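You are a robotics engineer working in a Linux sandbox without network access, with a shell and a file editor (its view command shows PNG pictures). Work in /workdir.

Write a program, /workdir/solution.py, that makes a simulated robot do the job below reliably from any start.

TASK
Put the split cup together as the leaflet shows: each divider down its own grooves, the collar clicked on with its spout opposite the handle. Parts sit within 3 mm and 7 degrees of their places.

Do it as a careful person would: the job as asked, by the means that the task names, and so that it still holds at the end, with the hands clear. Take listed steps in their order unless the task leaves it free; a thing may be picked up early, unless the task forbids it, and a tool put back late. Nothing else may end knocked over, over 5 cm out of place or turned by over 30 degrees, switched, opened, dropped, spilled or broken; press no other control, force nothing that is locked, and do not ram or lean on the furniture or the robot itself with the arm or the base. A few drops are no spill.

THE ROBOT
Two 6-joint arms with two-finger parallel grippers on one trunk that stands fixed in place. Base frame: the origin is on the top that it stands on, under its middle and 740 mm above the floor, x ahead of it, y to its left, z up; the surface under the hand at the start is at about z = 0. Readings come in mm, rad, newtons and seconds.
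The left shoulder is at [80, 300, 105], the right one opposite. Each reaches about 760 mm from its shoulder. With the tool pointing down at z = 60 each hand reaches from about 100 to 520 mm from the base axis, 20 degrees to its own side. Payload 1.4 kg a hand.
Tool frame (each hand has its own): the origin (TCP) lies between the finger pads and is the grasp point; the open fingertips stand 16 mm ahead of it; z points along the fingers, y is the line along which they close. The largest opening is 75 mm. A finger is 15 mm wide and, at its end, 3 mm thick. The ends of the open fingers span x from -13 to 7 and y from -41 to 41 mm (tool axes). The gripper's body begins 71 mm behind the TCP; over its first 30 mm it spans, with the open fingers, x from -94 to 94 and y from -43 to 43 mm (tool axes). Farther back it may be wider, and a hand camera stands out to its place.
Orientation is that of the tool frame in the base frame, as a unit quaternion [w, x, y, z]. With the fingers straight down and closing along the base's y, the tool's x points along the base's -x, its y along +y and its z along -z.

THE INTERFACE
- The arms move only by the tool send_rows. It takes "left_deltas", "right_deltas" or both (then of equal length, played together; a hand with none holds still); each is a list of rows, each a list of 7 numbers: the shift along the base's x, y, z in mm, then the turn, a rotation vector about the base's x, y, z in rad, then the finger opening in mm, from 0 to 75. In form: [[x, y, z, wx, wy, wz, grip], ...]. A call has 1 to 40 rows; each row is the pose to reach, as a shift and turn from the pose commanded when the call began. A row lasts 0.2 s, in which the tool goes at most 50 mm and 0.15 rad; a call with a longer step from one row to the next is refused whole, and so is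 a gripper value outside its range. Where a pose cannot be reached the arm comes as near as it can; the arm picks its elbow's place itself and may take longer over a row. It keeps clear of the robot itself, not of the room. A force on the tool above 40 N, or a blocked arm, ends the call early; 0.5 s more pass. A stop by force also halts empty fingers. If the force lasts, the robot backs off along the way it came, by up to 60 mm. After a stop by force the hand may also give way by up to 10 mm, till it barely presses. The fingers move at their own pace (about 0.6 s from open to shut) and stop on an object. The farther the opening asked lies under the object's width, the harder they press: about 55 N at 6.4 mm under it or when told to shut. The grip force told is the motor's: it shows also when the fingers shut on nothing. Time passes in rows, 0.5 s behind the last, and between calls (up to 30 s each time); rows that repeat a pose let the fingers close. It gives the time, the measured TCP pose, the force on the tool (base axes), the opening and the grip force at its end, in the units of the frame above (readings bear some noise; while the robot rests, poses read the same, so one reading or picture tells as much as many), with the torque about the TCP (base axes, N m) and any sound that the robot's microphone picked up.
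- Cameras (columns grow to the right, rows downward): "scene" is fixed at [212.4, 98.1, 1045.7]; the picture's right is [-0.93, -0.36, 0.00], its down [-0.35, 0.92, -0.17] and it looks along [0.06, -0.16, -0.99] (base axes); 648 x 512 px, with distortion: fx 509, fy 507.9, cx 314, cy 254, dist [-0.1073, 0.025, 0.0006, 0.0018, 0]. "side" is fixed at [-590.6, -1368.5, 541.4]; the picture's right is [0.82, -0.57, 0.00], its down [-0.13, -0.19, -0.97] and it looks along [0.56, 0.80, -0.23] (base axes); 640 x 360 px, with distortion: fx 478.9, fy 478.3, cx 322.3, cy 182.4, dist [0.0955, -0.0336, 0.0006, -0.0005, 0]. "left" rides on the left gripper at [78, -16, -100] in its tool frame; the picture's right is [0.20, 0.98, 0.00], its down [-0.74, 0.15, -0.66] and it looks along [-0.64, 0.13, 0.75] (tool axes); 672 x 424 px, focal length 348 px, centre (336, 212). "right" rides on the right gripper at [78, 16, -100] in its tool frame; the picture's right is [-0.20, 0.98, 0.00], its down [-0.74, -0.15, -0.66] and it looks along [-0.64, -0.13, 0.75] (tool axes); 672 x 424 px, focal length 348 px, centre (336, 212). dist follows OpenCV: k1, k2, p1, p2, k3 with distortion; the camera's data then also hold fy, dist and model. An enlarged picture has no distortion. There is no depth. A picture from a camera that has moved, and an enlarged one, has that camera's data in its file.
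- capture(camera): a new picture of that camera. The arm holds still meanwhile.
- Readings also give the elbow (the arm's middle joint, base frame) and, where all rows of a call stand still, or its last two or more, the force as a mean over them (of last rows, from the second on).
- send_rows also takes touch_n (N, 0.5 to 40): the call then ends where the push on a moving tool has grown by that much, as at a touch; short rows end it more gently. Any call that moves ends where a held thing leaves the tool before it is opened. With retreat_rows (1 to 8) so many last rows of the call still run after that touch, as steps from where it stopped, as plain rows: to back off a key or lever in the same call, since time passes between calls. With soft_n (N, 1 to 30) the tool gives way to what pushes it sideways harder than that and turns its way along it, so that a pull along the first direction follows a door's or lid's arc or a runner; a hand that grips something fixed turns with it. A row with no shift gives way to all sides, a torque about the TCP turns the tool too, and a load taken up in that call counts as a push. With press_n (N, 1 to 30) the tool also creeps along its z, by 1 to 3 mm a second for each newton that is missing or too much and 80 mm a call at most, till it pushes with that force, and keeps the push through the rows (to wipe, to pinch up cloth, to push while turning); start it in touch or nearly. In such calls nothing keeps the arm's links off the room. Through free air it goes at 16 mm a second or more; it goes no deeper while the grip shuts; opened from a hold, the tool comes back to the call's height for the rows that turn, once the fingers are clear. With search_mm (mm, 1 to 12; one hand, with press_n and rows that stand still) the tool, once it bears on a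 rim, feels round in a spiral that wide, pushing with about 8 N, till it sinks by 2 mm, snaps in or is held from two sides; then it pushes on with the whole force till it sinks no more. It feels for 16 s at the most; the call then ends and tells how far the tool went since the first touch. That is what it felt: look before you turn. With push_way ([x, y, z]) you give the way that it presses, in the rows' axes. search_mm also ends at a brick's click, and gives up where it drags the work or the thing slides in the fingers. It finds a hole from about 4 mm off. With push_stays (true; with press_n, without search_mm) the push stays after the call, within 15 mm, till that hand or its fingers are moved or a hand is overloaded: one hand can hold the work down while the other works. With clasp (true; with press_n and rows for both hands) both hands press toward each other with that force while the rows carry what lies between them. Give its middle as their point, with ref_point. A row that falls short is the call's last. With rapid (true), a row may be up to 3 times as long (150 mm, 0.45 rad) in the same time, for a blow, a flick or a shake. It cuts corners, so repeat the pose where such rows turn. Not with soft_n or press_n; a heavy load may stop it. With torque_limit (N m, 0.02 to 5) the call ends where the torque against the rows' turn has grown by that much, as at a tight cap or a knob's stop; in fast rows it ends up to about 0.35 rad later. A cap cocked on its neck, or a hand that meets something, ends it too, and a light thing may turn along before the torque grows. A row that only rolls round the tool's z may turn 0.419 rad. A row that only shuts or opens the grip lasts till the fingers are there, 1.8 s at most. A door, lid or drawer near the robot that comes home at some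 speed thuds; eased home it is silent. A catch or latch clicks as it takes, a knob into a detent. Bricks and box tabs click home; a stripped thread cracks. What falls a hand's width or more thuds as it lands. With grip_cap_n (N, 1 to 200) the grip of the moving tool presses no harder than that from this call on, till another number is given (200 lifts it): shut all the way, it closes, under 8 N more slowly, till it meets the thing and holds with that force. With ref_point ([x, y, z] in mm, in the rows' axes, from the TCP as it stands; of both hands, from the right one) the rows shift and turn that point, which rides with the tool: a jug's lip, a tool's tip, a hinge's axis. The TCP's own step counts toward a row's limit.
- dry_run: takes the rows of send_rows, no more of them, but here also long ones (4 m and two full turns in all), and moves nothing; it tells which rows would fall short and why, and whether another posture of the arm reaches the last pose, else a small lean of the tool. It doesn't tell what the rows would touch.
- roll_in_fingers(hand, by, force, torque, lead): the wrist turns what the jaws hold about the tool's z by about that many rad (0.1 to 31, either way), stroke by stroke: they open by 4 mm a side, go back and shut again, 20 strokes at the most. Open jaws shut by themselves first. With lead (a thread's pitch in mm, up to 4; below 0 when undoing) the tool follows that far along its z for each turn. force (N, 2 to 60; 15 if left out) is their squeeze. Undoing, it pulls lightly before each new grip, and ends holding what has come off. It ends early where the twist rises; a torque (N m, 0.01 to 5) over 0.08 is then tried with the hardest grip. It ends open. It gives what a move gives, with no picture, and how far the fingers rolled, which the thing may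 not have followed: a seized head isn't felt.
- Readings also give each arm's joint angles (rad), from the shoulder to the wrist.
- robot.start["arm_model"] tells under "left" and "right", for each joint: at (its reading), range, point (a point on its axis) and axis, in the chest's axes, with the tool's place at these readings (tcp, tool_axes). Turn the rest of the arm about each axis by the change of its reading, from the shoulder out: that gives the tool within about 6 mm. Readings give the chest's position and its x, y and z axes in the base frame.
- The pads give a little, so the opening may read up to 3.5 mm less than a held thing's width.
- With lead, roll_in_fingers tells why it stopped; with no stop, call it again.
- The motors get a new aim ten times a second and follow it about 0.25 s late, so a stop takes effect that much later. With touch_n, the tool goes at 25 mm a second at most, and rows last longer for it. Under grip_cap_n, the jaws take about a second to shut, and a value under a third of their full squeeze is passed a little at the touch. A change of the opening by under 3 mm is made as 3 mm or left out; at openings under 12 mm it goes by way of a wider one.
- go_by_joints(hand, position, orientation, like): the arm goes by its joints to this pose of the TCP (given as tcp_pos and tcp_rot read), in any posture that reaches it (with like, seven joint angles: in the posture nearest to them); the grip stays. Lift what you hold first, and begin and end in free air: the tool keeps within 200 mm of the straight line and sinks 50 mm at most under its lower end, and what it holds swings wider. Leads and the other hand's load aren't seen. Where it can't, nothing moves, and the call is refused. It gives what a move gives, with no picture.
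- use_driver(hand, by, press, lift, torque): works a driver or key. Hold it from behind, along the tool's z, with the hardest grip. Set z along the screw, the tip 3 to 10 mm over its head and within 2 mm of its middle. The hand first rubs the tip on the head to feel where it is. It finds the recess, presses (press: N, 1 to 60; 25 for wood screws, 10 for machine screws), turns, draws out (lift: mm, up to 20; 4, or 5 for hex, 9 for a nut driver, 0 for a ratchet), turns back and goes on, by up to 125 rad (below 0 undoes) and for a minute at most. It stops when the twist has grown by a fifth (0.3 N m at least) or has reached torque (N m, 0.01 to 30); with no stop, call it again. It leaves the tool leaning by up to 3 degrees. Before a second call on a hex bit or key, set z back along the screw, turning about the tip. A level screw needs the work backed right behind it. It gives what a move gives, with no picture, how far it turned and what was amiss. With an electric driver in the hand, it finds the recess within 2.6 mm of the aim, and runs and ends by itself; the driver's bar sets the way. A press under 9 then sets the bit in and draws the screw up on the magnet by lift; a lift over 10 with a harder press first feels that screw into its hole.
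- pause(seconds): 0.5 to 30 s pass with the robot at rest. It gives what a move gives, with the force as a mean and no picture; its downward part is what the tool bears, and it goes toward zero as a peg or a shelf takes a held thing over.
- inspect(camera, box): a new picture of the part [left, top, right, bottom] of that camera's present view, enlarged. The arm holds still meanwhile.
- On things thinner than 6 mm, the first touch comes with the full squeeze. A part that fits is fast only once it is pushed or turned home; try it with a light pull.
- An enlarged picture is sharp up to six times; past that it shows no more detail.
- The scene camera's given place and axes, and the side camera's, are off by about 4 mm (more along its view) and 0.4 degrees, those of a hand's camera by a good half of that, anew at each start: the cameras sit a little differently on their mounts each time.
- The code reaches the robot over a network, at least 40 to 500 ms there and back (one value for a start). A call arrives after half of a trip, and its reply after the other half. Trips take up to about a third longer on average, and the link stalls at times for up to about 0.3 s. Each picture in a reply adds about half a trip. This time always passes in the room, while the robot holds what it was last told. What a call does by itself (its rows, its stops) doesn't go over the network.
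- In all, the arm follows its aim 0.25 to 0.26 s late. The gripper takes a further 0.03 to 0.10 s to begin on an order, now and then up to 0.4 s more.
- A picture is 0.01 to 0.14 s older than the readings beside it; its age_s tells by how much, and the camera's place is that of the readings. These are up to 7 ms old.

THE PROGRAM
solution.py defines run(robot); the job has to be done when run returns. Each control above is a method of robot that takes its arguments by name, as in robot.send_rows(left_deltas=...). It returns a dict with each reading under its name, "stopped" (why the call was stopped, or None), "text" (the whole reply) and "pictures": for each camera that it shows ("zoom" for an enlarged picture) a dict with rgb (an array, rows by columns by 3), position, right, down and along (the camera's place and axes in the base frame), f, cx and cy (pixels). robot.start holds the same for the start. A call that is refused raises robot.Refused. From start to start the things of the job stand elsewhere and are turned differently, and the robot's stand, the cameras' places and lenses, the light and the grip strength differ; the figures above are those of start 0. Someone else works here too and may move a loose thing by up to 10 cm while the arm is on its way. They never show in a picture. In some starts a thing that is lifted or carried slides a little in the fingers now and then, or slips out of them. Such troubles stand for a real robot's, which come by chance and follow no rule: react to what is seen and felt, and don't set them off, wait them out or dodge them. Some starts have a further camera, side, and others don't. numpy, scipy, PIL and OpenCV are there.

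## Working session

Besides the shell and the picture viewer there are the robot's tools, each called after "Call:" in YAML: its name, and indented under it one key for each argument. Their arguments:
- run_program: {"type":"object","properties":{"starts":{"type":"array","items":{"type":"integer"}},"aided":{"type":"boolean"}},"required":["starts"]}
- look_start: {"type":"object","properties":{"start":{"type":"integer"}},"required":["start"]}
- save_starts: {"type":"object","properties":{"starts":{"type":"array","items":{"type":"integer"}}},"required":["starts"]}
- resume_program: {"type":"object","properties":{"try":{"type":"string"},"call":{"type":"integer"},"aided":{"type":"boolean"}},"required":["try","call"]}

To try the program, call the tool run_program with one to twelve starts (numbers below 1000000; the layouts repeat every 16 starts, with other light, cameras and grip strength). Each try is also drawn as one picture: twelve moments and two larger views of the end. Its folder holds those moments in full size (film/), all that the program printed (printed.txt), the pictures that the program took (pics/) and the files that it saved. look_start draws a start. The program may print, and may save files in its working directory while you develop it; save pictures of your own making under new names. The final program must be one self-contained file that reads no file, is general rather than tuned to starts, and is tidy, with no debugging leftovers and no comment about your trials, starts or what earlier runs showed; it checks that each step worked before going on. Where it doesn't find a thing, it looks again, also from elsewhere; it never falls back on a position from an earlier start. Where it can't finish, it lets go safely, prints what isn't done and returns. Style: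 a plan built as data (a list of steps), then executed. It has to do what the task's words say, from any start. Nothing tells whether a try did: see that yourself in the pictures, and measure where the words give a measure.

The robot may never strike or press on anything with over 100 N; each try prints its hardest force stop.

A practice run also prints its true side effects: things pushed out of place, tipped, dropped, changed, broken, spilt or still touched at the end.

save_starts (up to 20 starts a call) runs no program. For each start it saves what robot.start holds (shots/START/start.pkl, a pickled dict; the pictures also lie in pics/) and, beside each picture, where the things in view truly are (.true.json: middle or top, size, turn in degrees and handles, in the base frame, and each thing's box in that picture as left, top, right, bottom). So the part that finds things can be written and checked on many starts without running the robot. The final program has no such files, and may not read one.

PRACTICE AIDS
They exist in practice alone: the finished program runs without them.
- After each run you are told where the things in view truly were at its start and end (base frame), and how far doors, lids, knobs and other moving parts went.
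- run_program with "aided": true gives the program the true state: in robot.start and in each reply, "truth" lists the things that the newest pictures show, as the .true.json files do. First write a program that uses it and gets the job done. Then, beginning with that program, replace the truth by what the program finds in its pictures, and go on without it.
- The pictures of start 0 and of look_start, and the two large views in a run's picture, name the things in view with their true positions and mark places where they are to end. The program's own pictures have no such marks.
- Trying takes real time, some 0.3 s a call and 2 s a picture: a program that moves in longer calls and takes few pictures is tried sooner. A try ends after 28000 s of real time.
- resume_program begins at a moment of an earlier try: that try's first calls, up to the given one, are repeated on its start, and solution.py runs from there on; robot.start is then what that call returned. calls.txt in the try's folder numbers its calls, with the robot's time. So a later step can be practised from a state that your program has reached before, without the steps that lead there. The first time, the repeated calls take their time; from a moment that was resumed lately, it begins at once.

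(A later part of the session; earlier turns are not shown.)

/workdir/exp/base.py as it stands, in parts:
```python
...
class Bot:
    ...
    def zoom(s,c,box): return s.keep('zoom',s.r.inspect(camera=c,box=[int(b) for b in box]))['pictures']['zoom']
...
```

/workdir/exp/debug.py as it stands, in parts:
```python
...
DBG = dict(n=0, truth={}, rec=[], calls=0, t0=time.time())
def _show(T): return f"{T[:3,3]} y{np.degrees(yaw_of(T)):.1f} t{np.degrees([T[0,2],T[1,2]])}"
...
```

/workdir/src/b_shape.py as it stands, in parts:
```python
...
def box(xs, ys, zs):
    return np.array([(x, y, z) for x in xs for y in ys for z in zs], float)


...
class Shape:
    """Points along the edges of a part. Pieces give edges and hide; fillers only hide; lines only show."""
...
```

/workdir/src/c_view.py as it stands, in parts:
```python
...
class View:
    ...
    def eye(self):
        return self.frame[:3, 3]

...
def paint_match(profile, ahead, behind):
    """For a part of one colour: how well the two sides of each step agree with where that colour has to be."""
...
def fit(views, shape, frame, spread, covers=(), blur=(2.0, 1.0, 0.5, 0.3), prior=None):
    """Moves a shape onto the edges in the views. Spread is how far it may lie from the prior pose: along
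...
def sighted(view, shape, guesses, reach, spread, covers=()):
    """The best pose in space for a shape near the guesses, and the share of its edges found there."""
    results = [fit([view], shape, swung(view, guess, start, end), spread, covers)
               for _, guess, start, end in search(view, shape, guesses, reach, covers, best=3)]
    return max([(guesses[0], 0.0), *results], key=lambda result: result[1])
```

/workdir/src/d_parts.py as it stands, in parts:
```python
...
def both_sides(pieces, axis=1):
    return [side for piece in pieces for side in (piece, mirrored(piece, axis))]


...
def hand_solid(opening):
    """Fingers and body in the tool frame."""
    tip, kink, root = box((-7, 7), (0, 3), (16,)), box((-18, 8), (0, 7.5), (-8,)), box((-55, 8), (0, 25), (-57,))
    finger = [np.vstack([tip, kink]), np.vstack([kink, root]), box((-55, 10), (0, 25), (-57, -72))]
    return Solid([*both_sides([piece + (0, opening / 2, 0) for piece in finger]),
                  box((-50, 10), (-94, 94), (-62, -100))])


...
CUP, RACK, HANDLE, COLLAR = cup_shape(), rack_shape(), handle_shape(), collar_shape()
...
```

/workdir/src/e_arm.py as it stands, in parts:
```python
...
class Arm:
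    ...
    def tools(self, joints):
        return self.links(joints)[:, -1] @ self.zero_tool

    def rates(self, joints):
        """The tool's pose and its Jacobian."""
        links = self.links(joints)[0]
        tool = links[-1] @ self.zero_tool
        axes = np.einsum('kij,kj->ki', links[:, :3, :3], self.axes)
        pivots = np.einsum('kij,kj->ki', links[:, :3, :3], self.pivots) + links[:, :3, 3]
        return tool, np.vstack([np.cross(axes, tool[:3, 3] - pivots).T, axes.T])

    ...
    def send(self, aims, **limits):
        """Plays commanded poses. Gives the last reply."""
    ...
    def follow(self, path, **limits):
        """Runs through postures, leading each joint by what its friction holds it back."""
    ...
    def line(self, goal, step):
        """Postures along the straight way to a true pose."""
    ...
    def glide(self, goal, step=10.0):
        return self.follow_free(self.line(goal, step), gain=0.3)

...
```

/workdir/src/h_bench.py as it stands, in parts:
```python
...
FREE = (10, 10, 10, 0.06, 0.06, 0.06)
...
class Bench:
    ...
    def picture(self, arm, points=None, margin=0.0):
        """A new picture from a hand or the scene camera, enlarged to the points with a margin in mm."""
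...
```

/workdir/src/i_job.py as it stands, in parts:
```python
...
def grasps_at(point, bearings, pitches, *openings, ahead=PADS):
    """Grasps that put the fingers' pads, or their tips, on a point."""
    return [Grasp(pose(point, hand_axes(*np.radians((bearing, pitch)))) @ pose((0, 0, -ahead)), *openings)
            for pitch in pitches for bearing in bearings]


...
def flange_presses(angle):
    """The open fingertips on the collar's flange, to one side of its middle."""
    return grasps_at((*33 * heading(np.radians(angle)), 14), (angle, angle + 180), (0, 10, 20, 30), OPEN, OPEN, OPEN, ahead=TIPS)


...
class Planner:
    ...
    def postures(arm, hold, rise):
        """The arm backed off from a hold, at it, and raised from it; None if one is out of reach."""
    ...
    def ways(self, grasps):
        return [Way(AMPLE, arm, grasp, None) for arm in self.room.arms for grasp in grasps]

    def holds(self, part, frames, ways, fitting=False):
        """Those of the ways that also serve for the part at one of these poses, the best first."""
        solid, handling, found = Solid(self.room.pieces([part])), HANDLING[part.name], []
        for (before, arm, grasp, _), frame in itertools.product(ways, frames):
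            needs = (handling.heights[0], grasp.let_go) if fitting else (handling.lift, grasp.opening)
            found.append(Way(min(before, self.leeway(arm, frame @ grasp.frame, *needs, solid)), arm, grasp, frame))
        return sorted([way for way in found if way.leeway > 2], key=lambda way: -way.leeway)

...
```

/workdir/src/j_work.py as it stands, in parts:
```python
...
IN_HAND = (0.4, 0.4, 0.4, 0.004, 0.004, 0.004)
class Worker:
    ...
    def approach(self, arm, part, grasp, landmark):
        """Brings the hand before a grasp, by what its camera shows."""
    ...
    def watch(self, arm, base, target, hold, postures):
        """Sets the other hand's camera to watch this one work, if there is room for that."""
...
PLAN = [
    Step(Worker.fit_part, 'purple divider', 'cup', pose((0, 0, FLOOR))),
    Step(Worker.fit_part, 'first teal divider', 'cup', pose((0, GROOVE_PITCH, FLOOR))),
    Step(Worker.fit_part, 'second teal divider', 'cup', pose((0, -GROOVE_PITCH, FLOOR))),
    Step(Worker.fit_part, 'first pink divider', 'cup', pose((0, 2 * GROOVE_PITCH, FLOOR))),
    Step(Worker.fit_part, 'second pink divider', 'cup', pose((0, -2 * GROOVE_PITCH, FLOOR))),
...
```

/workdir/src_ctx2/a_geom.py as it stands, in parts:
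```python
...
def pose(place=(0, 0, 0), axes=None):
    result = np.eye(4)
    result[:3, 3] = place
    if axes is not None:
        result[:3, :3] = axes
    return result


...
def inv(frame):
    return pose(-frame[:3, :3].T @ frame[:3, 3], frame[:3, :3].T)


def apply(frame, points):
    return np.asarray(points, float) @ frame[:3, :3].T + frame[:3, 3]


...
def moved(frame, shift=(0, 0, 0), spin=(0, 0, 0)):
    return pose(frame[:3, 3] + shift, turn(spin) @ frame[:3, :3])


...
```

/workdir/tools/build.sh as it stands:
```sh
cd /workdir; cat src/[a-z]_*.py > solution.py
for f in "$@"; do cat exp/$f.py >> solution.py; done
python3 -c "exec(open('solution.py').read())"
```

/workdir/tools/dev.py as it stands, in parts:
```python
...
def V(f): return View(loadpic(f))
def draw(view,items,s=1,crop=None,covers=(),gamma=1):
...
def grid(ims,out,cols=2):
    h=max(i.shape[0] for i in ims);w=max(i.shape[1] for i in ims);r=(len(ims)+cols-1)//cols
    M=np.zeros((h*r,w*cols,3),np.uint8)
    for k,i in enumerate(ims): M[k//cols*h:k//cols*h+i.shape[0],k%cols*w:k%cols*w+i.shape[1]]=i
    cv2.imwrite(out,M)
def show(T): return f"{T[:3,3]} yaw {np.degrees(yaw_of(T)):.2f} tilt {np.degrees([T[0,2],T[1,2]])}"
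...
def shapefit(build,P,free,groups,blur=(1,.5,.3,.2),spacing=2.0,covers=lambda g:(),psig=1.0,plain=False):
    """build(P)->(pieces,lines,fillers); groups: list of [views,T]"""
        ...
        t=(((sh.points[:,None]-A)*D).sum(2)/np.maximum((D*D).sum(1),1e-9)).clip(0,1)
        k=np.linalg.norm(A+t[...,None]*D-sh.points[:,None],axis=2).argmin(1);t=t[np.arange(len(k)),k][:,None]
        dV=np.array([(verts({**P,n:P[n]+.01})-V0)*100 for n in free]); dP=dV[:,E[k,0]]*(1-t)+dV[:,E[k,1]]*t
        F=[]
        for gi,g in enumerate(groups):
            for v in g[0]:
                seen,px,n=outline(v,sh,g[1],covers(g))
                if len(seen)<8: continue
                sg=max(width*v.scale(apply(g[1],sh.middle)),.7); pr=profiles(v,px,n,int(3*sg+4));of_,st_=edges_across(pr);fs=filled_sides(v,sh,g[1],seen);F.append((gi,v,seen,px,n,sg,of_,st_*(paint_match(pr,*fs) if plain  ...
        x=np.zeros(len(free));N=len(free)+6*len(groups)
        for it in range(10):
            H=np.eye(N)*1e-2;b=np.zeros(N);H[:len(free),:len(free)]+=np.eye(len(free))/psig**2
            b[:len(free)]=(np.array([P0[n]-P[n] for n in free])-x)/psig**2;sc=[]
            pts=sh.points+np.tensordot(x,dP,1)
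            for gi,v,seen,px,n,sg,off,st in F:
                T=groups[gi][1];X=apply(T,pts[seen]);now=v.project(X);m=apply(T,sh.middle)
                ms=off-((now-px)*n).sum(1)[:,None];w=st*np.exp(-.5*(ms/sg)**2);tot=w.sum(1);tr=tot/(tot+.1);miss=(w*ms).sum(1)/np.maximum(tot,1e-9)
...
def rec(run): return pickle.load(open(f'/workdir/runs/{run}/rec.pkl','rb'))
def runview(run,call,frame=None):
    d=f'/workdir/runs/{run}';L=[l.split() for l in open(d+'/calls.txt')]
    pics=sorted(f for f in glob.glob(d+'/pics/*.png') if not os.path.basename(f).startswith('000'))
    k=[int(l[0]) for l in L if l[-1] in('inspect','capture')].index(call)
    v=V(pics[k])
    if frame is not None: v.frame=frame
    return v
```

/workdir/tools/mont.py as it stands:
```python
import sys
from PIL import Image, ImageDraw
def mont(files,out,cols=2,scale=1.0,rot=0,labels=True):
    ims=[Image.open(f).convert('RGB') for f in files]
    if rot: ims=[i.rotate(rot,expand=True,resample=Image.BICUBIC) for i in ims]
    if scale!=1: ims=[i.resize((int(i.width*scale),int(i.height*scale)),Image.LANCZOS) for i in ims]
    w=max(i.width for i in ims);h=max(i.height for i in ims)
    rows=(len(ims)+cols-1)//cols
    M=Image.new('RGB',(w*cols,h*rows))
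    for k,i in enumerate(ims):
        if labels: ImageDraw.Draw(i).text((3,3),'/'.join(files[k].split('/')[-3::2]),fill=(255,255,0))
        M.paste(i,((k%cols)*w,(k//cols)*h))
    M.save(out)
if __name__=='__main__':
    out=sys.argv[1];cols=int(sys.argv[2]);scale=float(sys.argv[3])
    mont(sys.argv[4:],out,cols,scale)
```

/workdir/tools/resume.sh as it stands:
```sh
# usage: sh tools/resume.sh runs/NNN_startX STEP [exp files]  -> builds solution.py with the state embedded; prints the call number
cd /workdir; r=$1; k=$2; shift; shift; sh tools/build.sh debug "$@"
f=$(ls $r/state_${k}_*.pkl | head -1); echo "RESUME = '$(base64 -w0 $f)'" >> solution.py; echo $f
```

```bash
cd /workdir; ls runs/016_start0/pics | grep png; f=$(ls runs/016_start0/pics/*zoom.png | tail -4); python3 tools/mont.py v/m.png 2 0.8 $f
cat > /tmp/t3.py <<'E'
exec(open('/workdir/tools/dev.py').read())
import sys
run=sys.argv[1]
R=rec(run); r=[r for r in R if r['kind']=='bearings' and r['side']=='right'][-1]
fs=sorted(glob.glob(f'/workdir/runs/{run}/pics/*zoom.png'))
v0=V(fs[0]); corr=r['view']@inv(v0.frame)
for f in fs[2:]:
    v=V(f); v.frame=corr@v.frame
    T,s=fit([v],COLLAR,r['frame']@pose((0,0,86)),FREE)
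    print(f[-12:],show(inv(r['frame'])@T),round(s,2))
E
python3 /tmp/t3.py 016_start0
```

```text
284_zoom.png
287_zoom.png
295_zoom.png
298_zoom.png
301_zoom.png
304_zoom.png
295_zoom.png [-0.22  0.81 83.67] yaw 1.11 tilt [ 1.04 -0.61] 0.66
298_zoom.png [-0.39  1.1  82.29] yaw 1.15 tilt [ 0.84 -0.54] 0.66
301_zoom.png [-0.32  1.11 82.3 ] yaw 1.29 tilt [ 0.85 -0.61] 0.66
304_zoom.png [-0.37  1.24 82.45] yaw 1.40 tilt [ 0.74 -0.46] 0.71
```

View /workdir/v/m.png

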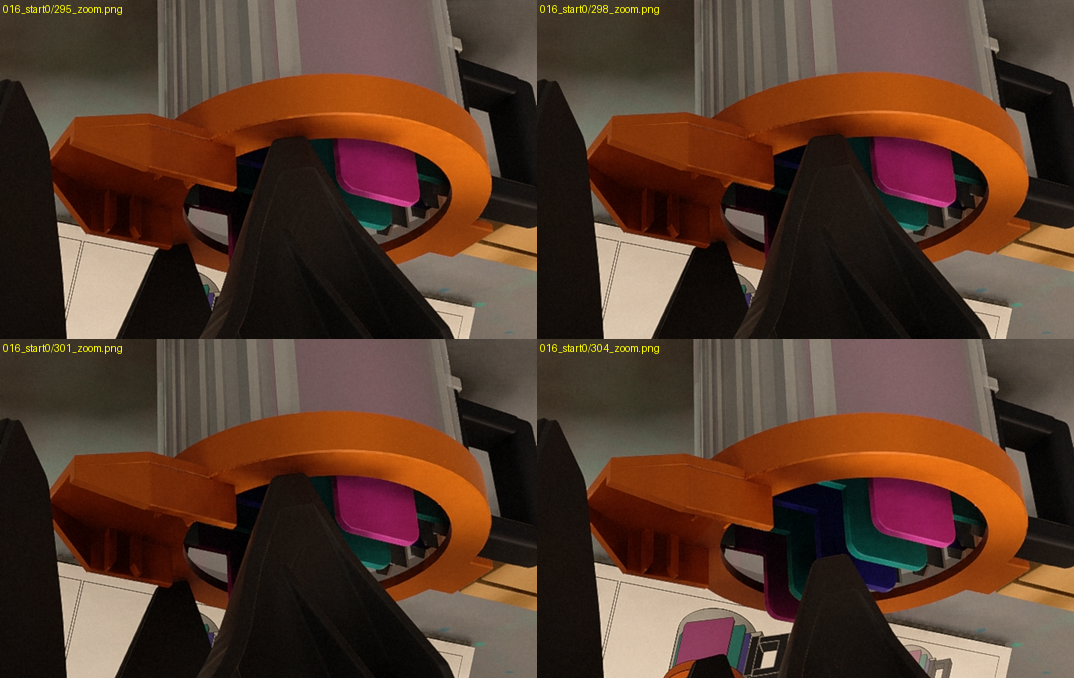

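```bash
cd /workdir
cat > exp/e8.py <<'E'
def _press(self, step):
  part, base = self.bench.things[step.part], self.bench.things[step.base]
  for ang in (0, 180):
    way = self.planner.holds(part, [part.frame], self.planner.ways(flange_presses(ang)))[0]
    _, arm, grasp, _ = way
    hold = part.frame @ grasp.frame
    print(arm.side, _show(grasp.frame))
    self.watch(arm, base, apply(part.frame, (0, 0, 10)), hold, self.planner.postures(arm, hold, 30))
    self.approach(arm, part, grasp, base)
    arm.glide(moved(part.frame @ grasp.frame, (0, 0, 20)))
    arm.glide(moved(part.frame @ grasp.frame, (0, 0, 8)), 4)
    r = arm.follow(arm.line(moved(part.frame @ grasp.frame, (0, 0, 0)), 2))
    def say(r):
        F = np.array(r.get(arm.side + '_mean force', arm.force))
        print('tip', apply(inv(base.frame) @ arm.frame, (0, 0, 16)), 'F', F, [l for l in r['text'].split('\n') if not l.startswith(('left', 'right', 'chest', 'clock'))], [k for k in r if not k.startswith(('left', 'right', 'chest', 'clock','text','stopped','pictures','truth'))])
        return r
    def look():
        self.bench.picture(self.watcher, apply(part.frame, part.shape.bulk), 15)
        T = DBG['truth']; T = T.get('things', []) if isinstance(T, dict) else T
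        print([{k: v for k, v in t.items() if k != 'box'} for t in T if 'collar' in t['name']])
    say(r); look()
    K = np.array([80, 80, 80, 35, 10, 10]) * 1e3
    q0 = arm.joints + arm.bias; J = arm.rates(arm.joints)[1]
    F = np.array([0, 0, -1.]); W = np.r_[F, np.cross(16 * arm.read[:3, 2], F)]
    for f in (12, 18, 24, 30, 36):
        r = say(arm.send([arm.tools(q0 + (J.T @ W) * g / K)[0] for g in (f - 4, f - 2, f, f, f)]))
        if r['stopped']: break
    say(arm.send([arm.tools(q0 + (J.T @ W) * g / K)[0] for g in np.linspace(f, 0, 6)]))
    arm.glide(moved(arm.frame, (0, 0, 25)))
    look()
PLAN[7] = PLAN[7]._replace(action=_press)
E
sh tools/resume.sh runs/014_start0 7 e8
```

```text
runs/014_start0/state_7_243.pkl
```

Call:
resume_program:
  try: "runs/014_start0"
  call: 243
  aided: true

```text
start 0: the program ran to its end; ended at 468 s after 100 calls; force stops 0; side effects: none; picture: runs/017_start0/film.png
truly, at the start (base frame, mm): purple divider middle [399.0, 180.0, 62.0], turned -90.0 degrees; teal divider middle [357.0, 180.0, 62.0], turned -90.0 degrees; teal divider middle [441.0, 180.0, 62.0], turned -90.0 degrees; pink divider middle [273.0, 180.0, 62.0], turned -90.0 degrees; pink divider middle [315.0, 180.0, 62.0], turned -90.0 degrees; black handle middle [428.0, -196.0, 32.0], turned -55.0 degrees; flow comb middle [278.0, -350.0, 24.0], turned 0.0 degrees; spout collar middle [524.0, -347.0, 14.0], turned -130.0 degrees; split cup middle [338.0, -52.0, 48.0], turned -90.0 degrees; cup leaflet middle [652.0, 13.0, 133.0], turned -90.0 degrees
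truly, at the end (base frame, mm): purple divider middle [337.0, -60.0, 59.0], turned -89.0 degrees; teal divider middle [354.0, -61.0, 59.0], turned -89.0 degrees; teal divider middle [320.0, -60.0, 59.0], turned -89.0 degrees; pink divider middle [371.0, -60.0, 59.0], turned -89.0 degrees; pink divider middle [303.0, -62.0, 59.0], turned -89.0 degrees; black handle middle [336.0, 22.0, 51.0], turned -89.0 degrees; flow comb middle [329.0, -109.0, 118.0], turned -89.0 degrees; spout collar middle [337.0, -72.0, 99.0], turned -89.0 degrees; split cup middle [337.0, -53.0, 48.0], turned -89.0 degrees; cup leaflet middle [652.0, 13.0, 133.0], turned -90.0 degrees
ve -2.4 [1.1 0.3]
    #305 at 19: aside 1.3 above -0.7 [-0.3 -1.2]
    #306 at 19: aside 0.2 above -1.0 [-0.2  0.1]
  #309 right sees collar share 0.80 hand off [ 0.5 -0.2 -0.3] [ 0.1 -0.   0. ]
  held comb x2 share 0.56 tool-in-part [-11.2  -7.8  35.9] pitch 11.2 w 4.2 F [-0.3  0.1 -0.4] REL [64.7  1.8 31.8] y0.8 t[-1.1 -0.4] ERR [  6.1 -10.9  -4.1] yaw 3.8 tilts 6,0
    #310 at 19: aside 3.2 above -1.2 [2.7 1.8]
    #311 at 19: aside 0.8 above -0.1 [ 0.2 -0.7]
  #314 right sees collar share 0.80 hand off [0.  0.  0.3] [-0.  0. -0.]
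  held comb x2 share 0.55 tool-in-part [-13.1  -9.   37.1] pitch 11.0 w 4.2 F [3.5 2.8 2.2] REL [64.   0.8 32.1] y0.9 t[ 0.1 -0.1] ERR [  7.1 -12.5  -5.9] yaw 3.9 tilts 7,0
    #315 at 19: aside 2.1 above -0.9 [2.  0.8]
    #316 at 19: aside 0.6 above -0.4 [-0.1  0.5]
  #319 right sees collar share 0.80 hand off [-0.1 -0.1 -0.3] [0. 0. 0.]
  held comb x2 share 0.52 tool-in-part [-14.9 -10.1  38.3] pitch 10.9 w 4.2 F [2.9 2.8 1.4] REL [63.6  1.8 31.1] y0.5 t[-0. -0.] ERR [  8.2 -15.1  -6.9] yaw 4.5 tilts 7,0
    #320 at 19: aside 2.5 above -1.9 [1.6 1.8]
    #321 at 19: aside 0.6 above -0.1 [ 0.5 -0.5]
  #324 right sees collar share 0.79 hand off [0.1 0.1 0.3] [-0.1 -0.  -0. ]
  held comb x2 share 0.54 tool-in-part [-14.   -9.9  37.1] pitch 10.9 w 4.2 F [3.3 1.9 2. ] REL [61.  -1.2 34.1] y-0.8 t[0.8 0.5] ERR [  7.4 -13.8  -5.9] yaw 4.2 tilts 7,0
    #325 at 19: aside 1.7 above 1.1 [-1.  -1.2]
    #326 at 19: aside 0.6 above 0.4 [0.5 0.4]
  #329 right sees collar share 0.79 hand off [ 0.2  0.  -0.1] [-0. -0.  0.]
  held comb x2 share 0.52 tool-in-part [-14.5  -9.8  38.1] pitch 11.1 w 4.2 F [2.  2.9 2.1] REL [63.3  0.7 32.6] y0.5 t[-0.9  0.1] ERR [  8.2 -14.6  -6.4] yaw 4.5 tilts 6,0
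    #330 at 19: aside 1.5 above -0.4 [1.3 0.7]
    #331 at 19: aside 0.4 above -0.1 [0.2 0.3]
  #334 right sees collar share 0.80 hand off [-0.2 -0.2 -0.1] [-0. -0. -0.]
  held comb x2 share 0.53 tool-in-part [-14.6 -10.   38. ] pitch 11.1 w 4.2 F [1.9 3.4 2.1] REL [62.5  0.4 32.9] y0.3 t[ 0.4 -0.3] ERR [  7.8 -14.1  -7. ] yaw 4.3 tilts 7,0
    #335 at 19: aside 0.7 above -0.1 [0.5 0.4]
  #339 right sees collar share 0.79 hand off [ 1.  -1.2  0.6] [ 0.1  0.  -0.2]
  held comb x2 share 0.51 tool-in-part [-11.1  -9.1  36.7] pitch 11.8 w 4.2 F [-1.9 -2.2  0. ] REL [60.7 -1.6 23.5] y-3.0 t[-1.1  0.2] ERR [  5.9 -11.9  -5.5] yaw 2.0 tilts 7,0
    #340 at 8: aside 2.7 above 1.5 [-1.3 -1.6]
    #341 at 0: aside 0.3 above 0.4 [-0.3 -0.1]
END calls 343 t=162
```

```bash
cd /workdir; head -48 runs/017_start0/printed.txt | cut -c1-330; ls runs/017_start0/o*.jpg | head -12
```

```text
left [27.5  0.  29. ] y180.0 t[19.6  0. ]
  #245 travel right -> [ 181.6 -169.6  197.7] off [-1.4  1.5 -1.1] 
  #246 right sees cup share 0.60 hand off [ 1.2 -4.9 -7.3] [ 1.3 -0.7  1.1]
  #248 travel left -> [340.3 -65.1 163.6] off [-0.6  0.9 -3.7] 
  #249 left sees cup share 0.81 hand off [ 0.5  4.3 -3.1] [ 0.   0.1 -0.8]
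tip [ 32.   -0.  102.2] F [ 2.8 -3.9  4.7] [] []
[{'name': 'spout collar', 'centre': [336.0, -72.0, 100.0], 'size': [158.0, 116.0, 28.0], 'yaw': -89.0, 'tilt': 0, 'foot_top_z': [86.0, 114.0]}]
tip [31.5 -0.1 99.8] F [ 0.2  0.5 11.3] [] []
tip [31.4 -0.2 97.9] F [-0.6  0.2 17. ] [] []
tip [30.7 -0.5 96.1] F [-2.5  3.3 21.1] ['heard: snap'] ['heard']
tip [29.8 -1.2 89.2] F [-1.   1.1 26.6] [] []
   #258 !! stopped in row 5 (left hand): the arm was blocked (hand on something outside); the commanded pose is now the measured one | left joints allow a turn about the tool's z of: [1.396, -2.618] / stops so far: 1 / stopped in row 5 (left hand): the arm was blocked (hand on something outside); the commanded pose is now the me
tip [ 31.7  -0.4 100.1] F [-2.1  1.4 32.7] ['stops so far: 1', 'stopped in row 5 (left hand): the arm was blocked (hand on something outside); the commanded pose is now the measured one'] ['stops so far']
tip [ 31.3   0.5 100.6] F [ 0.9 -1.4  6.1] ['stops so far: 1'] ['stops so far']
[{'name': 'spout collar', 'centre': [337.0, -71.0, 99.0], 'size': [158.0, 116.0, 28.0], 'yaw': -89.0, 'tilt': 0, 'foot_top_z': [85.0, 113.0]}]
left [-38.5   0.   29. ] y180.0 t[19.6 -0. ]
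  #262 right sees cup share 0.65 thing moved [-0.7 -2.4 -0.1] [ 0.  -0.  -0.3]
  #264 travel left -> [339.1   1.4 148.9] off [-0.9 -1.7 10.9] 
  #265 left sees cup share 0.75 hand off [ 0.6 -2.2  1.3] [-0.6  0.1 -0.1]
  #267 left sees cup share 0.77 hand off [-0.3 -0.2  0.2] [-0.  -0.1 -0.2]
tip [-32.4  -0.3 102.1] F [ 3.1 -2.9  4. ] ['stops so far: 1'] ['stops so far']
[{'name': 'spout collar', 'centre': [337.0, -71.0, 99.0], 'size': [158.0, 116.0, 28.0], 'yaw': -89.0, 'tilt': 0, 'foot_top_z': [85.0, 113.0]}]
tip [-33.3   0.   99.5] F [-4.2  5.   8.6] ['stops so far: 1'] ['stops so far']
tip [-33.8   0.2  98.4] F [-4.   3.6 15.3] ['stops so far: 1'] ['stops so far']
tip [-34.1  -0.2  97.1] F [-2.3  2.4 22.4] ['stops so far: 1'] ['stops so far']
tip [-35.3  -1.   90.7] F [-0.5  0.4 28.5] ['stops so far: 1'] ['stops so far']
tip [-35.6  -0.7  89.6] F [-3.2  3.  32.1] ['stops so far: 1'] ['stops so far']
tip [-32.7   0.9 101.5] F [-0.9  0.7  2.1] ['stops so far: 1'] ['stops so far']
[{'name': 'spout collar', 'centre': [337.0, -72.0, 99.0], 'size': [158.0, 116.0, 28.0], 'yaw': -89.0, 'tilt': 0, 'foot_top_z': [85.0, 113.0]}]
#279 ===== STEP 8 fit_part comb
#279 t=65 CHOOSE comb: right lee 11 w 5 pitch 12 bearing 90 final True to [ 339.4 -118.1   97.8] y-89.5 t[-0. -0.]
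  #281 travel right -> [ 283.2 -356.4   87.6] off [-1.7  0.6 -0. ] 
  #282 right sees holder share 0.86 hand off [-0.4  0.7  8.8] [-1.4  0.5 -0.2]
  #284 right sees holder share 0.89 hand off [ 0.4 -0.1 -0.2] [-0.3  0.1  0.1]
  #292 travel left -> [239.   54.1 223.7] off [ 1.4 -2.5  3.8] 
  #293 left sees collar share 0.78 hand off [-0.5  1.7  0.3] [ 0.1 -0.1  0.1]
  #295 travel right -> [ 336.1 -118.   170.6] off [1.1 0.4 1. ] 
  #298 right sees collar share 0.80 hand off [-2.2 -0.8 -4.1] [ 0.9  0.  -1.4]
  held comb x2 share 0.56 tool-in-part [-8.3 -7.  34.5] pitch 11.7 w 4.2 F [-1.5 -3.4 -1.2] REL [71.1  0.9 48.1] y0.4 t[-0.5  1.2] ERR [ 3.7 -7.4 -3.9] yaw 1.4 tilts 2,0
    #300 at 19: aside 0.2 above -1.9 [-0.2  0.1]
  #303 right sees collar share 0.79 hand off [-1.2  1.8 -0.1] [-0.3 -0.   0.2]
  held comb x2 share 0.56 tool-in-part [-9.1 -7.1 35.7] pitch 11.1 w 4.2 F [2.4 2.1 1.6] REL [63.1  0.3 30.6] y1.5 t[-3.9 -0.9] ERR [ 4.4 -8.5 -3.4] yaw 2.5 tilts 2,0
    #304 at 19: aside 1.4 above -2.4 [1.1 0.3]
    #305 at 19: aside 1.3 above -0.7 [-0.3 -1.2]
    #306 at 19: aside 0.2 above -1.0 [-0.2  0.1]
  #309 right sees collar share 0.80 hand off [ 0.5 -0.2 -0.3] [ 0.1 -0.   0. ]
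  held comb x2 share 0.56 tool-in-part [-11.2  -7.8  35.9] pitch 11.2 w 4.2 F [-0.3  0.1 -0.4] REL [64.7  1.8 31.8] y0.8 t[-1.1 -0.4] ERR [  6.1 -10.9  -4.1] yaw 3.8 tilts 6,0
    #310 at 19: aside 3.2 above -1.2 [2.7 1.8]
runs/017_start0/o246.jpg
runs/017_start0/o249.jpg
runs/017_start0/o262.jpg
runs/017_start0/o265.jpg
runs/017_start0/o267.jpg
runs/017_start0/o282.jpg
runs/017_start0/o284.jpg
runs/017_start0/o293.jpg
runs/017_start0/o296.jpg
runs/017_start0/o297.jpg
runs/017_start0/o298.jpg
runs/017_start0/o299.jpg
```

```bash
cd /workdir
python3 tools/mont.py v/m.png 2 0.9 runs/017_start0/o284.jpg runs/017_start0/o297.jpg runs/017_start0/o299.jpg runs/017_start0/o333.jpg
```

```text
(no output)
```

View /workdir/v/m.png

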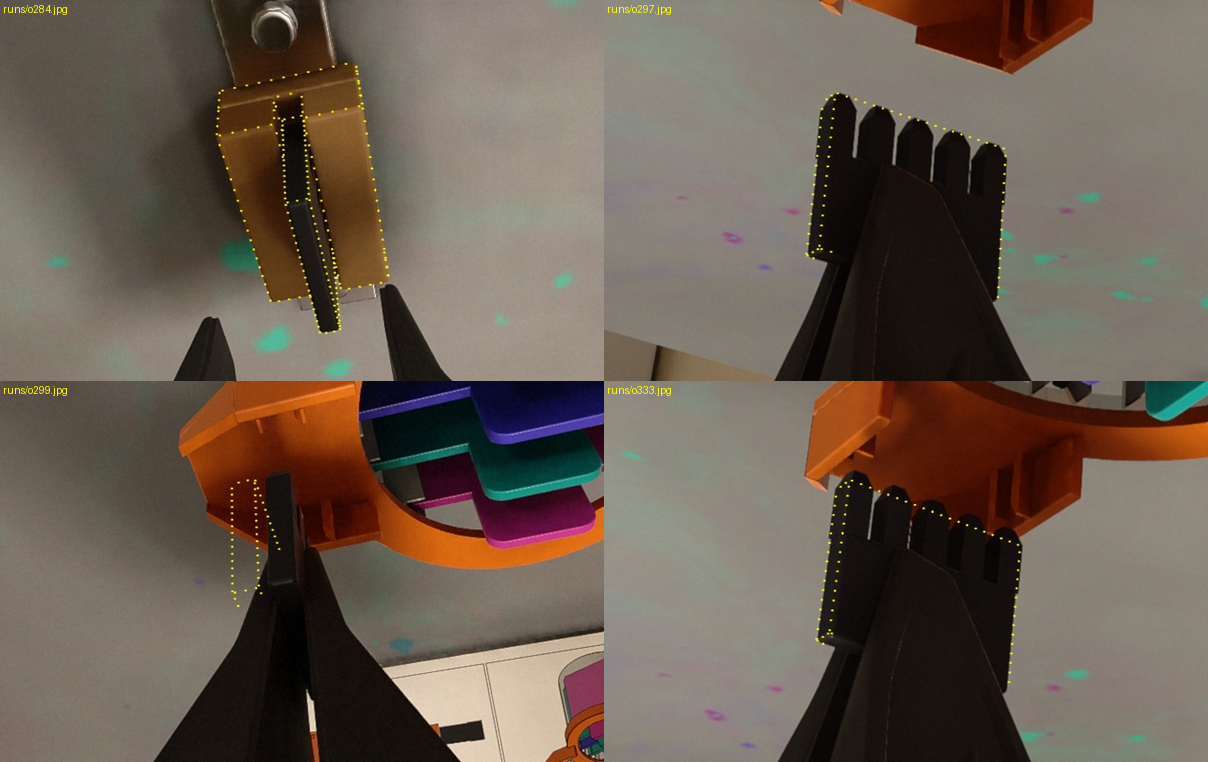

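```bash
cd /workdir; cat > /tmp/t4.py <<'E'
exec(open('/workdir/tools/dev.py').read())
run='017_start0'
d=f'/workdir/runs/{run}'
R=[r for r in rec(run) if r['kind']=='held']
def build(P):
    h=P['h'];w=P['w'];t=P['t'];p=(h-w)/2
    teeth=[np.vstack([box((-t,t),(k*p-w,k*p+w),(P['tip'],P['root'])),box((-P['a'],P['a']),(k*p-P['b'],k*p+P['b']),(0,))]) for k in range(-2,3)]
    return [box((-t,t),(-h,h),(P['root'],32)),*teeth],[],[]
P=dict(h=19.5,w=3,t=2.5,tip=4,root=15,a=1,b=1)
sh=Shape(*build(P),spacing=1.0,plain=True)
groups=[];ims=[]
for r in R[:7:2]:
    vs=[runview(run,c,f) for c,f in zip(r['calls'],r['views'])]
    T=r['hand']@inv(grasps_at((0,0,25),(90,),(12,),1,1,1)[0].frame)
    cov=[(hand_solid(r['width']),r['hand'],2.0)]
    for v in (vs[0],vs[1],vs[0]): T,s=sighted(v,sh,[T],10,IN_HAND,cov)
    T,s=fit(vs,sh,T,FREE,cov); print(s,(inv(T)@r['hand'])[:3,3])
    groups.append([vs,T,None,cov])
P=shapefit(build,P,['h','w','t','tip','root','a','b'],groups,spacing=0.7,covers=lambda g:g[3],plain=True,blur=(.6,.4,.25,.15))
sh=Shape(*build(P),spacing=1.0,plain=True)
for g in groups: print((inv(g[1])@R[0]['hand'])[:3,3])
g=groups[0]
grid([draw(g[0][0],[(sh,g[1])],2,(200,80,480,380),g[3],.6),draw(g[0][1],[(sh,g[1])],2,(200,50,480,350),g[3],.6)],'/workdir/v/m.png')
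E
tail -3 runs/017_start0/calls.txt; ls runs/017_start0/pics | grep -c png; grep -c inspect runs/017_start0/calls.txt;  head -3 runs/017_start0/calls.txt; ls runs/017_start0/pics | head -5
```

```text
341 464.8 s send_rows
342 465.9 s send_rows
343 467.9 s send_rows
48
160
1 3.4 s send_rows
2 8.0 s send_rows
3 8.1 s capture
284_zoom.json
284_zoom.png
287_zoom.json
287_zoom.png
291_zoom.json
```

```bash
cd /workdir; python3 - <<'E'
s=open('tools/dev.py').read()
s=s.replace("k=[int(l[0]) for l in L if l[-1] in('inspect','capture')].index(call)","C=[int(l[0]) for l in L if l[-1] in('inspect','capture')];k=C.index(call)-len(C)")
open('tools/dev.py','w').write(s)
E
python3 /tmp/t4.py
```

```text
0.6949875764662727 [-1.32 -3.35 31.4 ]
0.6217958631730652 [-2.41 -3.18 30.67]
0.6462412408803752 [-1.9  -3.16 30.84]
0.6327894212507722 [-1.87 -2.88 30.65]
h=19.84(0.03) w=2.51(0.01) t=2.41(0.01) tip=3.63(0.05) root=14.26(0.08) a=2.43(0.04) b=0.51(0.05)
[0.63 0.6  0.51 0.7  0.51 0.69 0.54 0.7 ]
[-1.44 -3.99 31.67]
[ 5.92 -3.24 46.75]
[10.38 -0.72 45.92]
[10.96  0.22 44.73]
```

View /workdir/v/m.png

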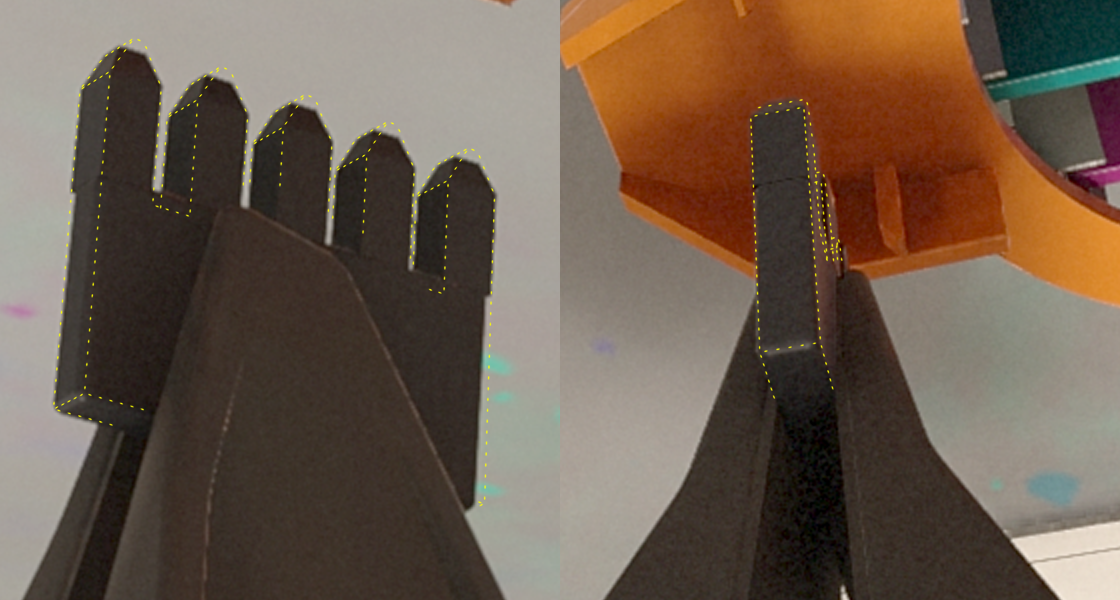

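```bash
cd /workdir; sed -i "s/box((-P\['a'\],P\['a'\]),(k\*p-P\['b'\],k\*p+P\['b'\]),(0,))/box((-P['a'],P['a']),(k*p-P['a'],k*p+P['a']),(0,))/; s/box((-t,t),(-h,h),(P\['root'\],32))/box((-t,t),(-P['b'],P['b']),(P['root'],P['H']))/; s/P=dict(h=19.5,w=3,t=2.5,tip=4,root=15,a=1,b=1)/P=dict(h=19.6,w=2.5,t=2.45,tip=3.5,root=14,a=1,b=19.2,H=32)/; s/\['h','w','t','tip','root','a','b'\]/['w','t','tip','root','a','b','H']/" /tmp/t4.py; python3 /tmp/t4.py; cp v/m.png v/m1.png
cat > /tmp/t5.py <<'E'
exec(open('/workdir/tools/dev.py').read())
run='014_start0'
R=[r for r in rec(run) if r['kind']=='held' and r['part']=='handle']
ims=[]
for r in R:
    vs=[runview(run,c,f) for c,f in zip(r['calls'],r['views'])]
    cov=[(hand_solid(r['width']),r['hand'],2.0),(CUP.solid,r['things']['cup'],.4)]
    T,s=sighted(vs[0],HANDLE,[r['frame']],10,FREE,cov)
    print(show(inv(r['things']['cup'])@r['frame']),'|',show(inv(r['things']['cup'])@T),round(s,2))
    ims.append(draw(vs[0],[(HANDLE,T)],1.5,(170,20,520,400),cov,.5))
grid([ims[0],ims[-1]],'/workdir/v/m2.png')
a=cv2.imread('/workdir/v/m1.png');b=cv2.imread('/workdir/v/m2.png');grid([a,b],'/workdir/v/m.png',1)
E
python3 /tmp/t5.py
```

```text
0.7746577650382569 [-1.33 -3.39 31.43]
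0.6629405328589384 [-2.22 -3.05 31.11]
0.6856092837730788 [-1.8  -3.08 31.05]
0.6807870260579624 [-1.83 -2.98 31.27]
w=2.51(0.01) t=2.48(0.01) tip=2.91(0.06) root=12.27(0.06) a=1.23(0.05) b=19.03(0.02) H=31.70(0.07)
[0.77 0.61 0.63 0.71 0.62 0.69 0.64 0.68]
[-1.22 -3.3  30.92]
[ 6.09 -2.48 46.78]
[10.44 -0.03 45.85]
[11.05  0.91 44.45]
[-74.25   2.07 120.86] yaw -1.05 tilt [-0.89  0.56] | [-76.4    6.89 117.65] yaw -2.46 tilt [-1.6   1.83] 0.72
[-83.61   0.24  94.16] yaw 0.38 tilt [0.46 1.53] | [-82.9   -0.97  95.11] yaw 0.19 tilt [0.67 1.23] 0.7
[-83.25  -0.04 100.  ] yaw -0.00 tilt [ 0.07 -0.24] | [-82.44  -1.45 101.04] yaw -0.17 tilt [ 0.34 -0.53] 0.71
[-82.7    1.61  86.11] yaw 0.28 tilt [-0.01 -0.35] | [-82.16   0.72  86.87] yaw -0.06 tilt [ 0.19 -0.61] 0.66
[-82.7    0.67  69.02] yaw -1.04 tilt [ 0.55 -0.78] | [-84.47   5.33  64.91] yaw -2.70 tilt [-0.99  0.8 ] 0.72
```

View /workdir/v/m.png

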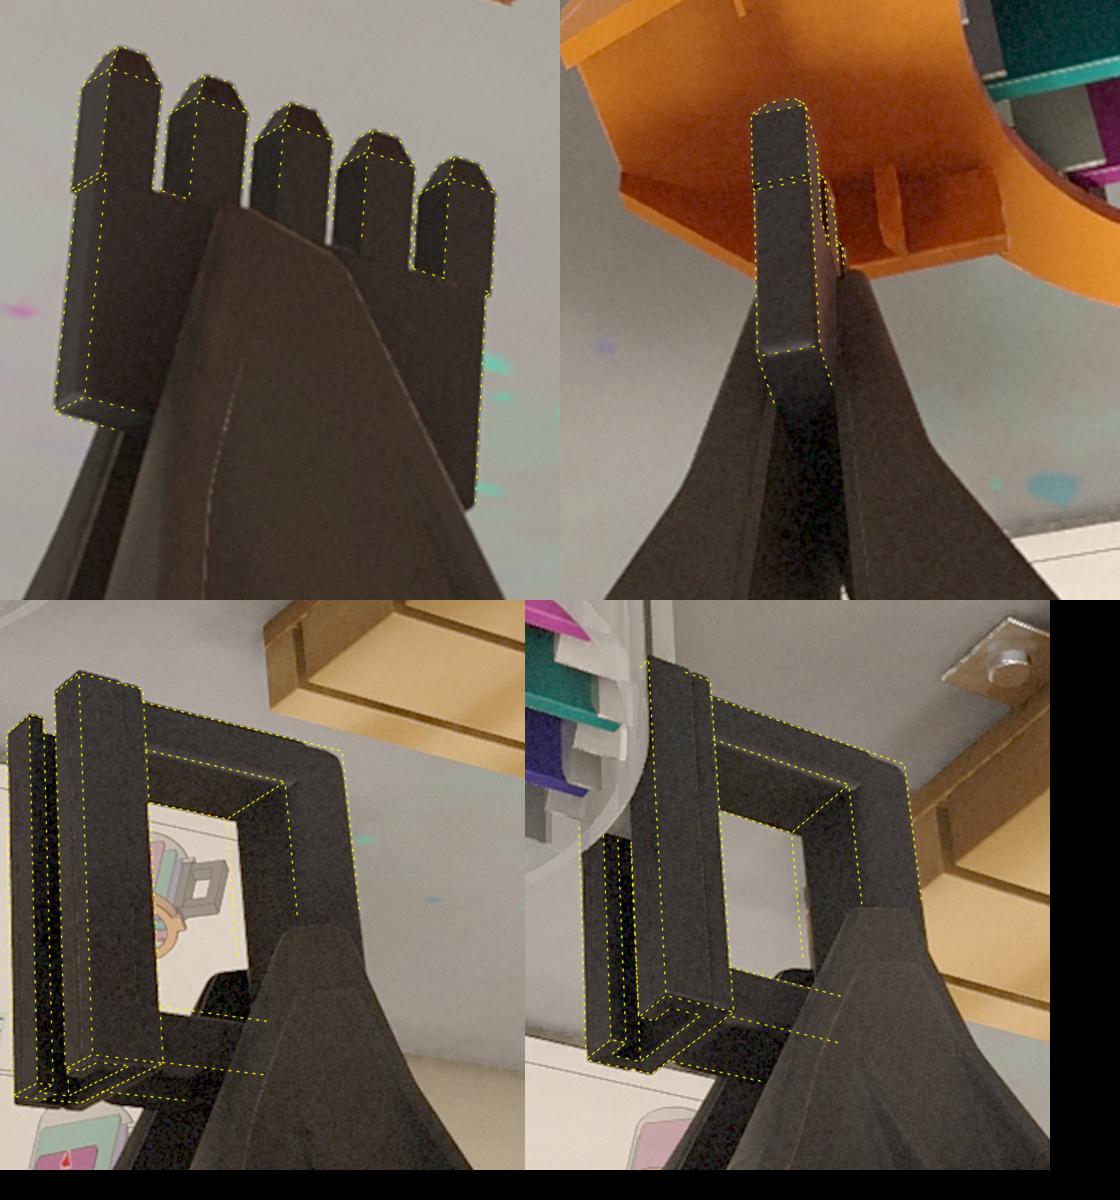

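```bash
cd /workdir; cat > /tmp/t6.py <<'E'
exec(open('/workdir/tools/dev.py').read())
run='014_start0'
A=rec(run);R=[r for r in A if r['kind']=='held' and r['part']=='handle']
def bev(xs,ys,zs,c):
    lo,hi=np.array([xs,ys,zs],float).T
    return np.vstack([box(*zip(lo+c*(1-e),hi-c*(1-e))) for e in np.eye(3)])
def build(P):
    H=P['H'];w=P['w'];c=P['c']
    channel = both_sides([box((P['s0'], 28), (P['ys'], P['W']), (0, H)), box((P['s1'], 28), (P['yl'], P['ys']), (0, H))])
    bars=[bev((-28,P['b']+2),(-w,w),zs,c) for zs in ((P['z0'],P['z1']),(P['z2'],P['z3']))]
    return [box((P['b'],P['s0']),(-P['W'],P['W']),(0,H)),*channel,*bars,bev((-28,P['xi']),(-w,w),(P['z0'],P['z3']),c)],[],[]
P=dict(H=62,w=9,c=1.2,s0=19.9,s1=25.3,ys=8.9,yl=4.2,W=12,b=16,z0=0,z1=9,z2=52,z3=61,xi=-14.5)
sh=Shape(*build(P),spacing=1.0,plain=True)
groups=[]
for k,r in enumerate(R):
    vs=[runview(run,c,f) for c,f in zip(r['calls'],r['views'])]
    cov=[(hand_solid(r['width']),r['hand'],3.0),(CUP.solid,r['things']['cup'],.4)]
    if k in (1,2,3): vs=vs[:1]
    groups.append([vs,fit(vs,sh,r['frame'],FREE,cov)[0],None,cov])
for r in A:
    if r['kind']=='bearings' and r['thing']=='handle':
        v=runview(run,r['call'],r['view']);groups.append([[v],r['frame'],None,[(hand_solid(50),r['true'],3.0)]])
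for it in range(2): P=shapefit(build,P,['H','w','c','b','z0','z1','z2','z3','xi','s0','s1','yl','ys'],groups,spacing=1.0,covers=lambda g:g[3],plain=True,blur=(.8,.5,.3,.2))
sh=Shape(*build(P),spacing=1.5,plain=True)
for r,g in zip(R,groups):
    T,s=sighted(g[0][0],sh,[r['frame']],10,FREE,g[3])
    print(show(inv(r['things']['cup'])@g[1]),'|',show(inv(r['things']['cup'])@T),round(s,2))
grid([draw(g[0][0],[(sh,g[1])],1.3,(150,20,540,400),g[3],.5) for g in (groups[0],groups[6],groups[9])],'/workdir/v/m.png',3)
E
python3 /tmp/t6.py
```

```text
H=60.92(0.06) w=8.86(0.01) c=0.02(0.01) b=16.34(0.02) z0=0.36(0.05) z1=9.32(0.05) z2=51.42(0.06) z3=61.18(0.06) xi=-16.98(0.02) s0=19.82(0.03) s1=26.30(0.03) yl=4.08(0.02) ys=8.69(0.03)
[0.6  0.44 0.63 0.64 0.64 0.55 0.38 0.65 0.67 0.68 0.66 0.6 ]
H=61.59(0.05) w=8.83(0.01) c=0.02(0.01) b=16.43(0.02) z0=1.13(0.05) z1=10.21(0.05) z2=52.13(0.05) z3=62.05(0.05) xi=-16.74(0.02) s0=20.10(0.02) s1=28.03(0.01) yl=4.08(0.01) ys=8.62(0.01)
[0.58 0.43 0.68 0.67 0.67 0.57 0.45 0.65 0.67 0.68 0.67 0.6 ]
[-72.6    0.83 120.52] yaw -4.49 tilt [-2.36  3.25] | [-75.9    6.4  117.07] yaw -3.59 tilt [-2.73  3.85] 0.76
[-84.36   2.99  91.14] yaw -2.36 tilt [-1.22  4.09] | [-84.58   3.16  91.09] yaw -2.48 tilt [-1.12  4.05] 0.73
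[-84.1    2.76  97.02] yaw -2.70 tilt [-1.54  2.32] | [-84.2    2.83  97.  ] yaw -2.85 tilt [-1.49  2.23] 0.72
[-83.71   5.02  82.39] yaw -2.78 tilt [-1.73  2.2 ] | [-83.83   5.09  82.38] yaw -3.02 tilt [-1.63  2.16] 0.72
[-81.7    0.38  68.69] yaw -2.42 tilt [-0.78  0.05] | [-85.79   7.06  62.32] yaw -3.87 tilt [-1.25  2.54] 0.76
```

View /workdir/v/m.png

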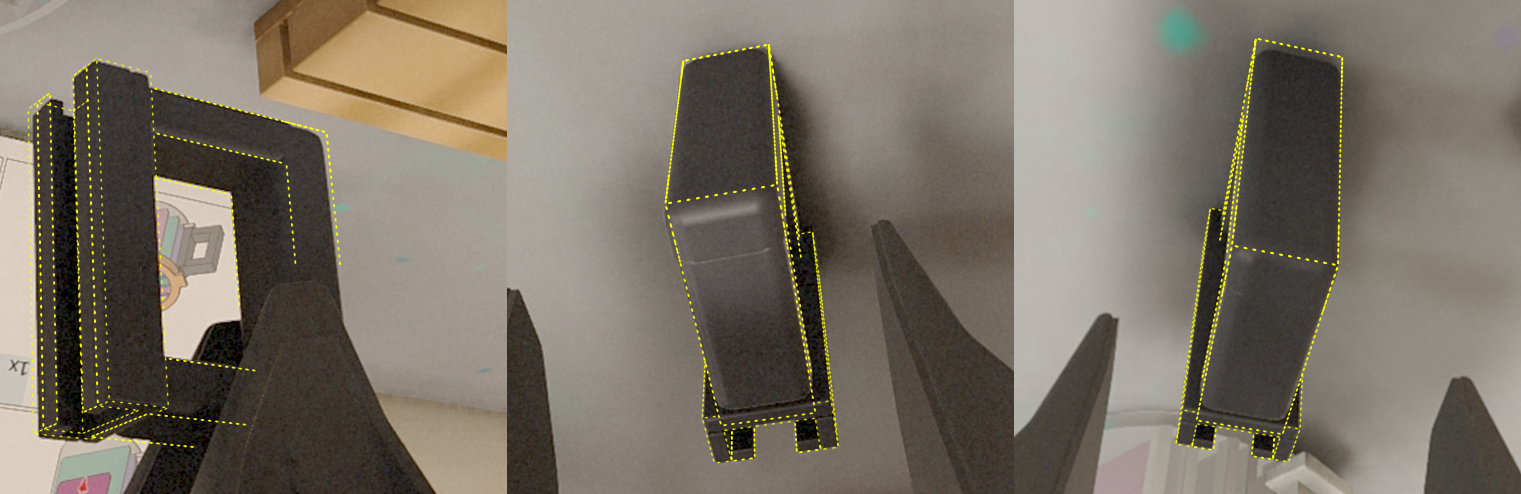

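```bash
cd /workdir; python3 - <<'E'
s=open('tools/dev.py').read()
s=s.replace("st_*(paint_match(pr,*fs) if plain else 1)","st_*(paint_match(pr,*fs)*(fs[0]^fs[1])[:,None] if plain else 1)")
open('tools/dev.py','w').write(s)
s=open('/tmp/t6.py').read()
s=s.replace("['H','w','c','b','z0','z1','z2','z3','xi','s0','s1','yl','ys']","['H','w','b','z0','z1','z2','z3','xi','yl']+['c']*it").replace("xi=-14.5","xi=-16")
s=s.replace("(groups[0],groups[6],groups[9])","(groups[0],groups[4],groups[9])")
open('/tmp/t6.py','w').write(s)
E
python3 /tmp/t6.py
```

```text
H=61.34(0.07) w=8.84(0.02) b=17.39(0.05) z0=-0.80(0.05) z1=9.13(0.07) z2=51.49(0.08) z3=61.89(0.08) xi=-15.39(0.05) yl=4.21(0.03)
[0.28 0.24 0.27 0.27 0.29 0.31 0.15 0.23 0.25 0.24 0.33 0.27]
H=62.28(0.07) w=9.19(0.02) b=17.17(0.05) z0=-1.65(0.06) z1=10.04(0.08) z2=51.51(0.08) z3=62.41(0.08) xi=-13.51(0.07) yl=4.17(0.03) c=2.69(0.05)
[0.28 0.26 0.29 0.29 0.26 0.31 0.22 0.25 0.26 0.27 0.3  0.27]
[-73.79   1.93 121.49] yaw -3.15 tilt [-0.57 -0.92] | [-74.46   2.92 120.72] yaw -2.79 tilt [-0.72 -0.23] 0.78
[-82.67  -0.6   95.19] yaw -1.99 tilt [0.66 0.13] | [-82.62  -0.67  95.31] yaw -1.85 tilt [0.82 0.06] 0.69
[-82.19  -1.07 101.07] yaw -2.31 tilt [ 0.25 -1.56] | [-82.11  -1.21 101.22] yaw -2.21 tilt [ 0.39 -1.57] 0.72
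[-81.67   0.63  87.23] yaw -2.59 tilt [ 0.22 -1.55] | [-81.5    0.49  87.36] yaw -2.44 tilt [ 0.29 -1.63] 0.69
[-82.08   0.67  69.28] yaw -2.88 tilt [ 0.18 -1.84] | [-82.25   1.    69.04] yaw -2.96 tilt [ 0.24 -1.7 ] 0.78
```

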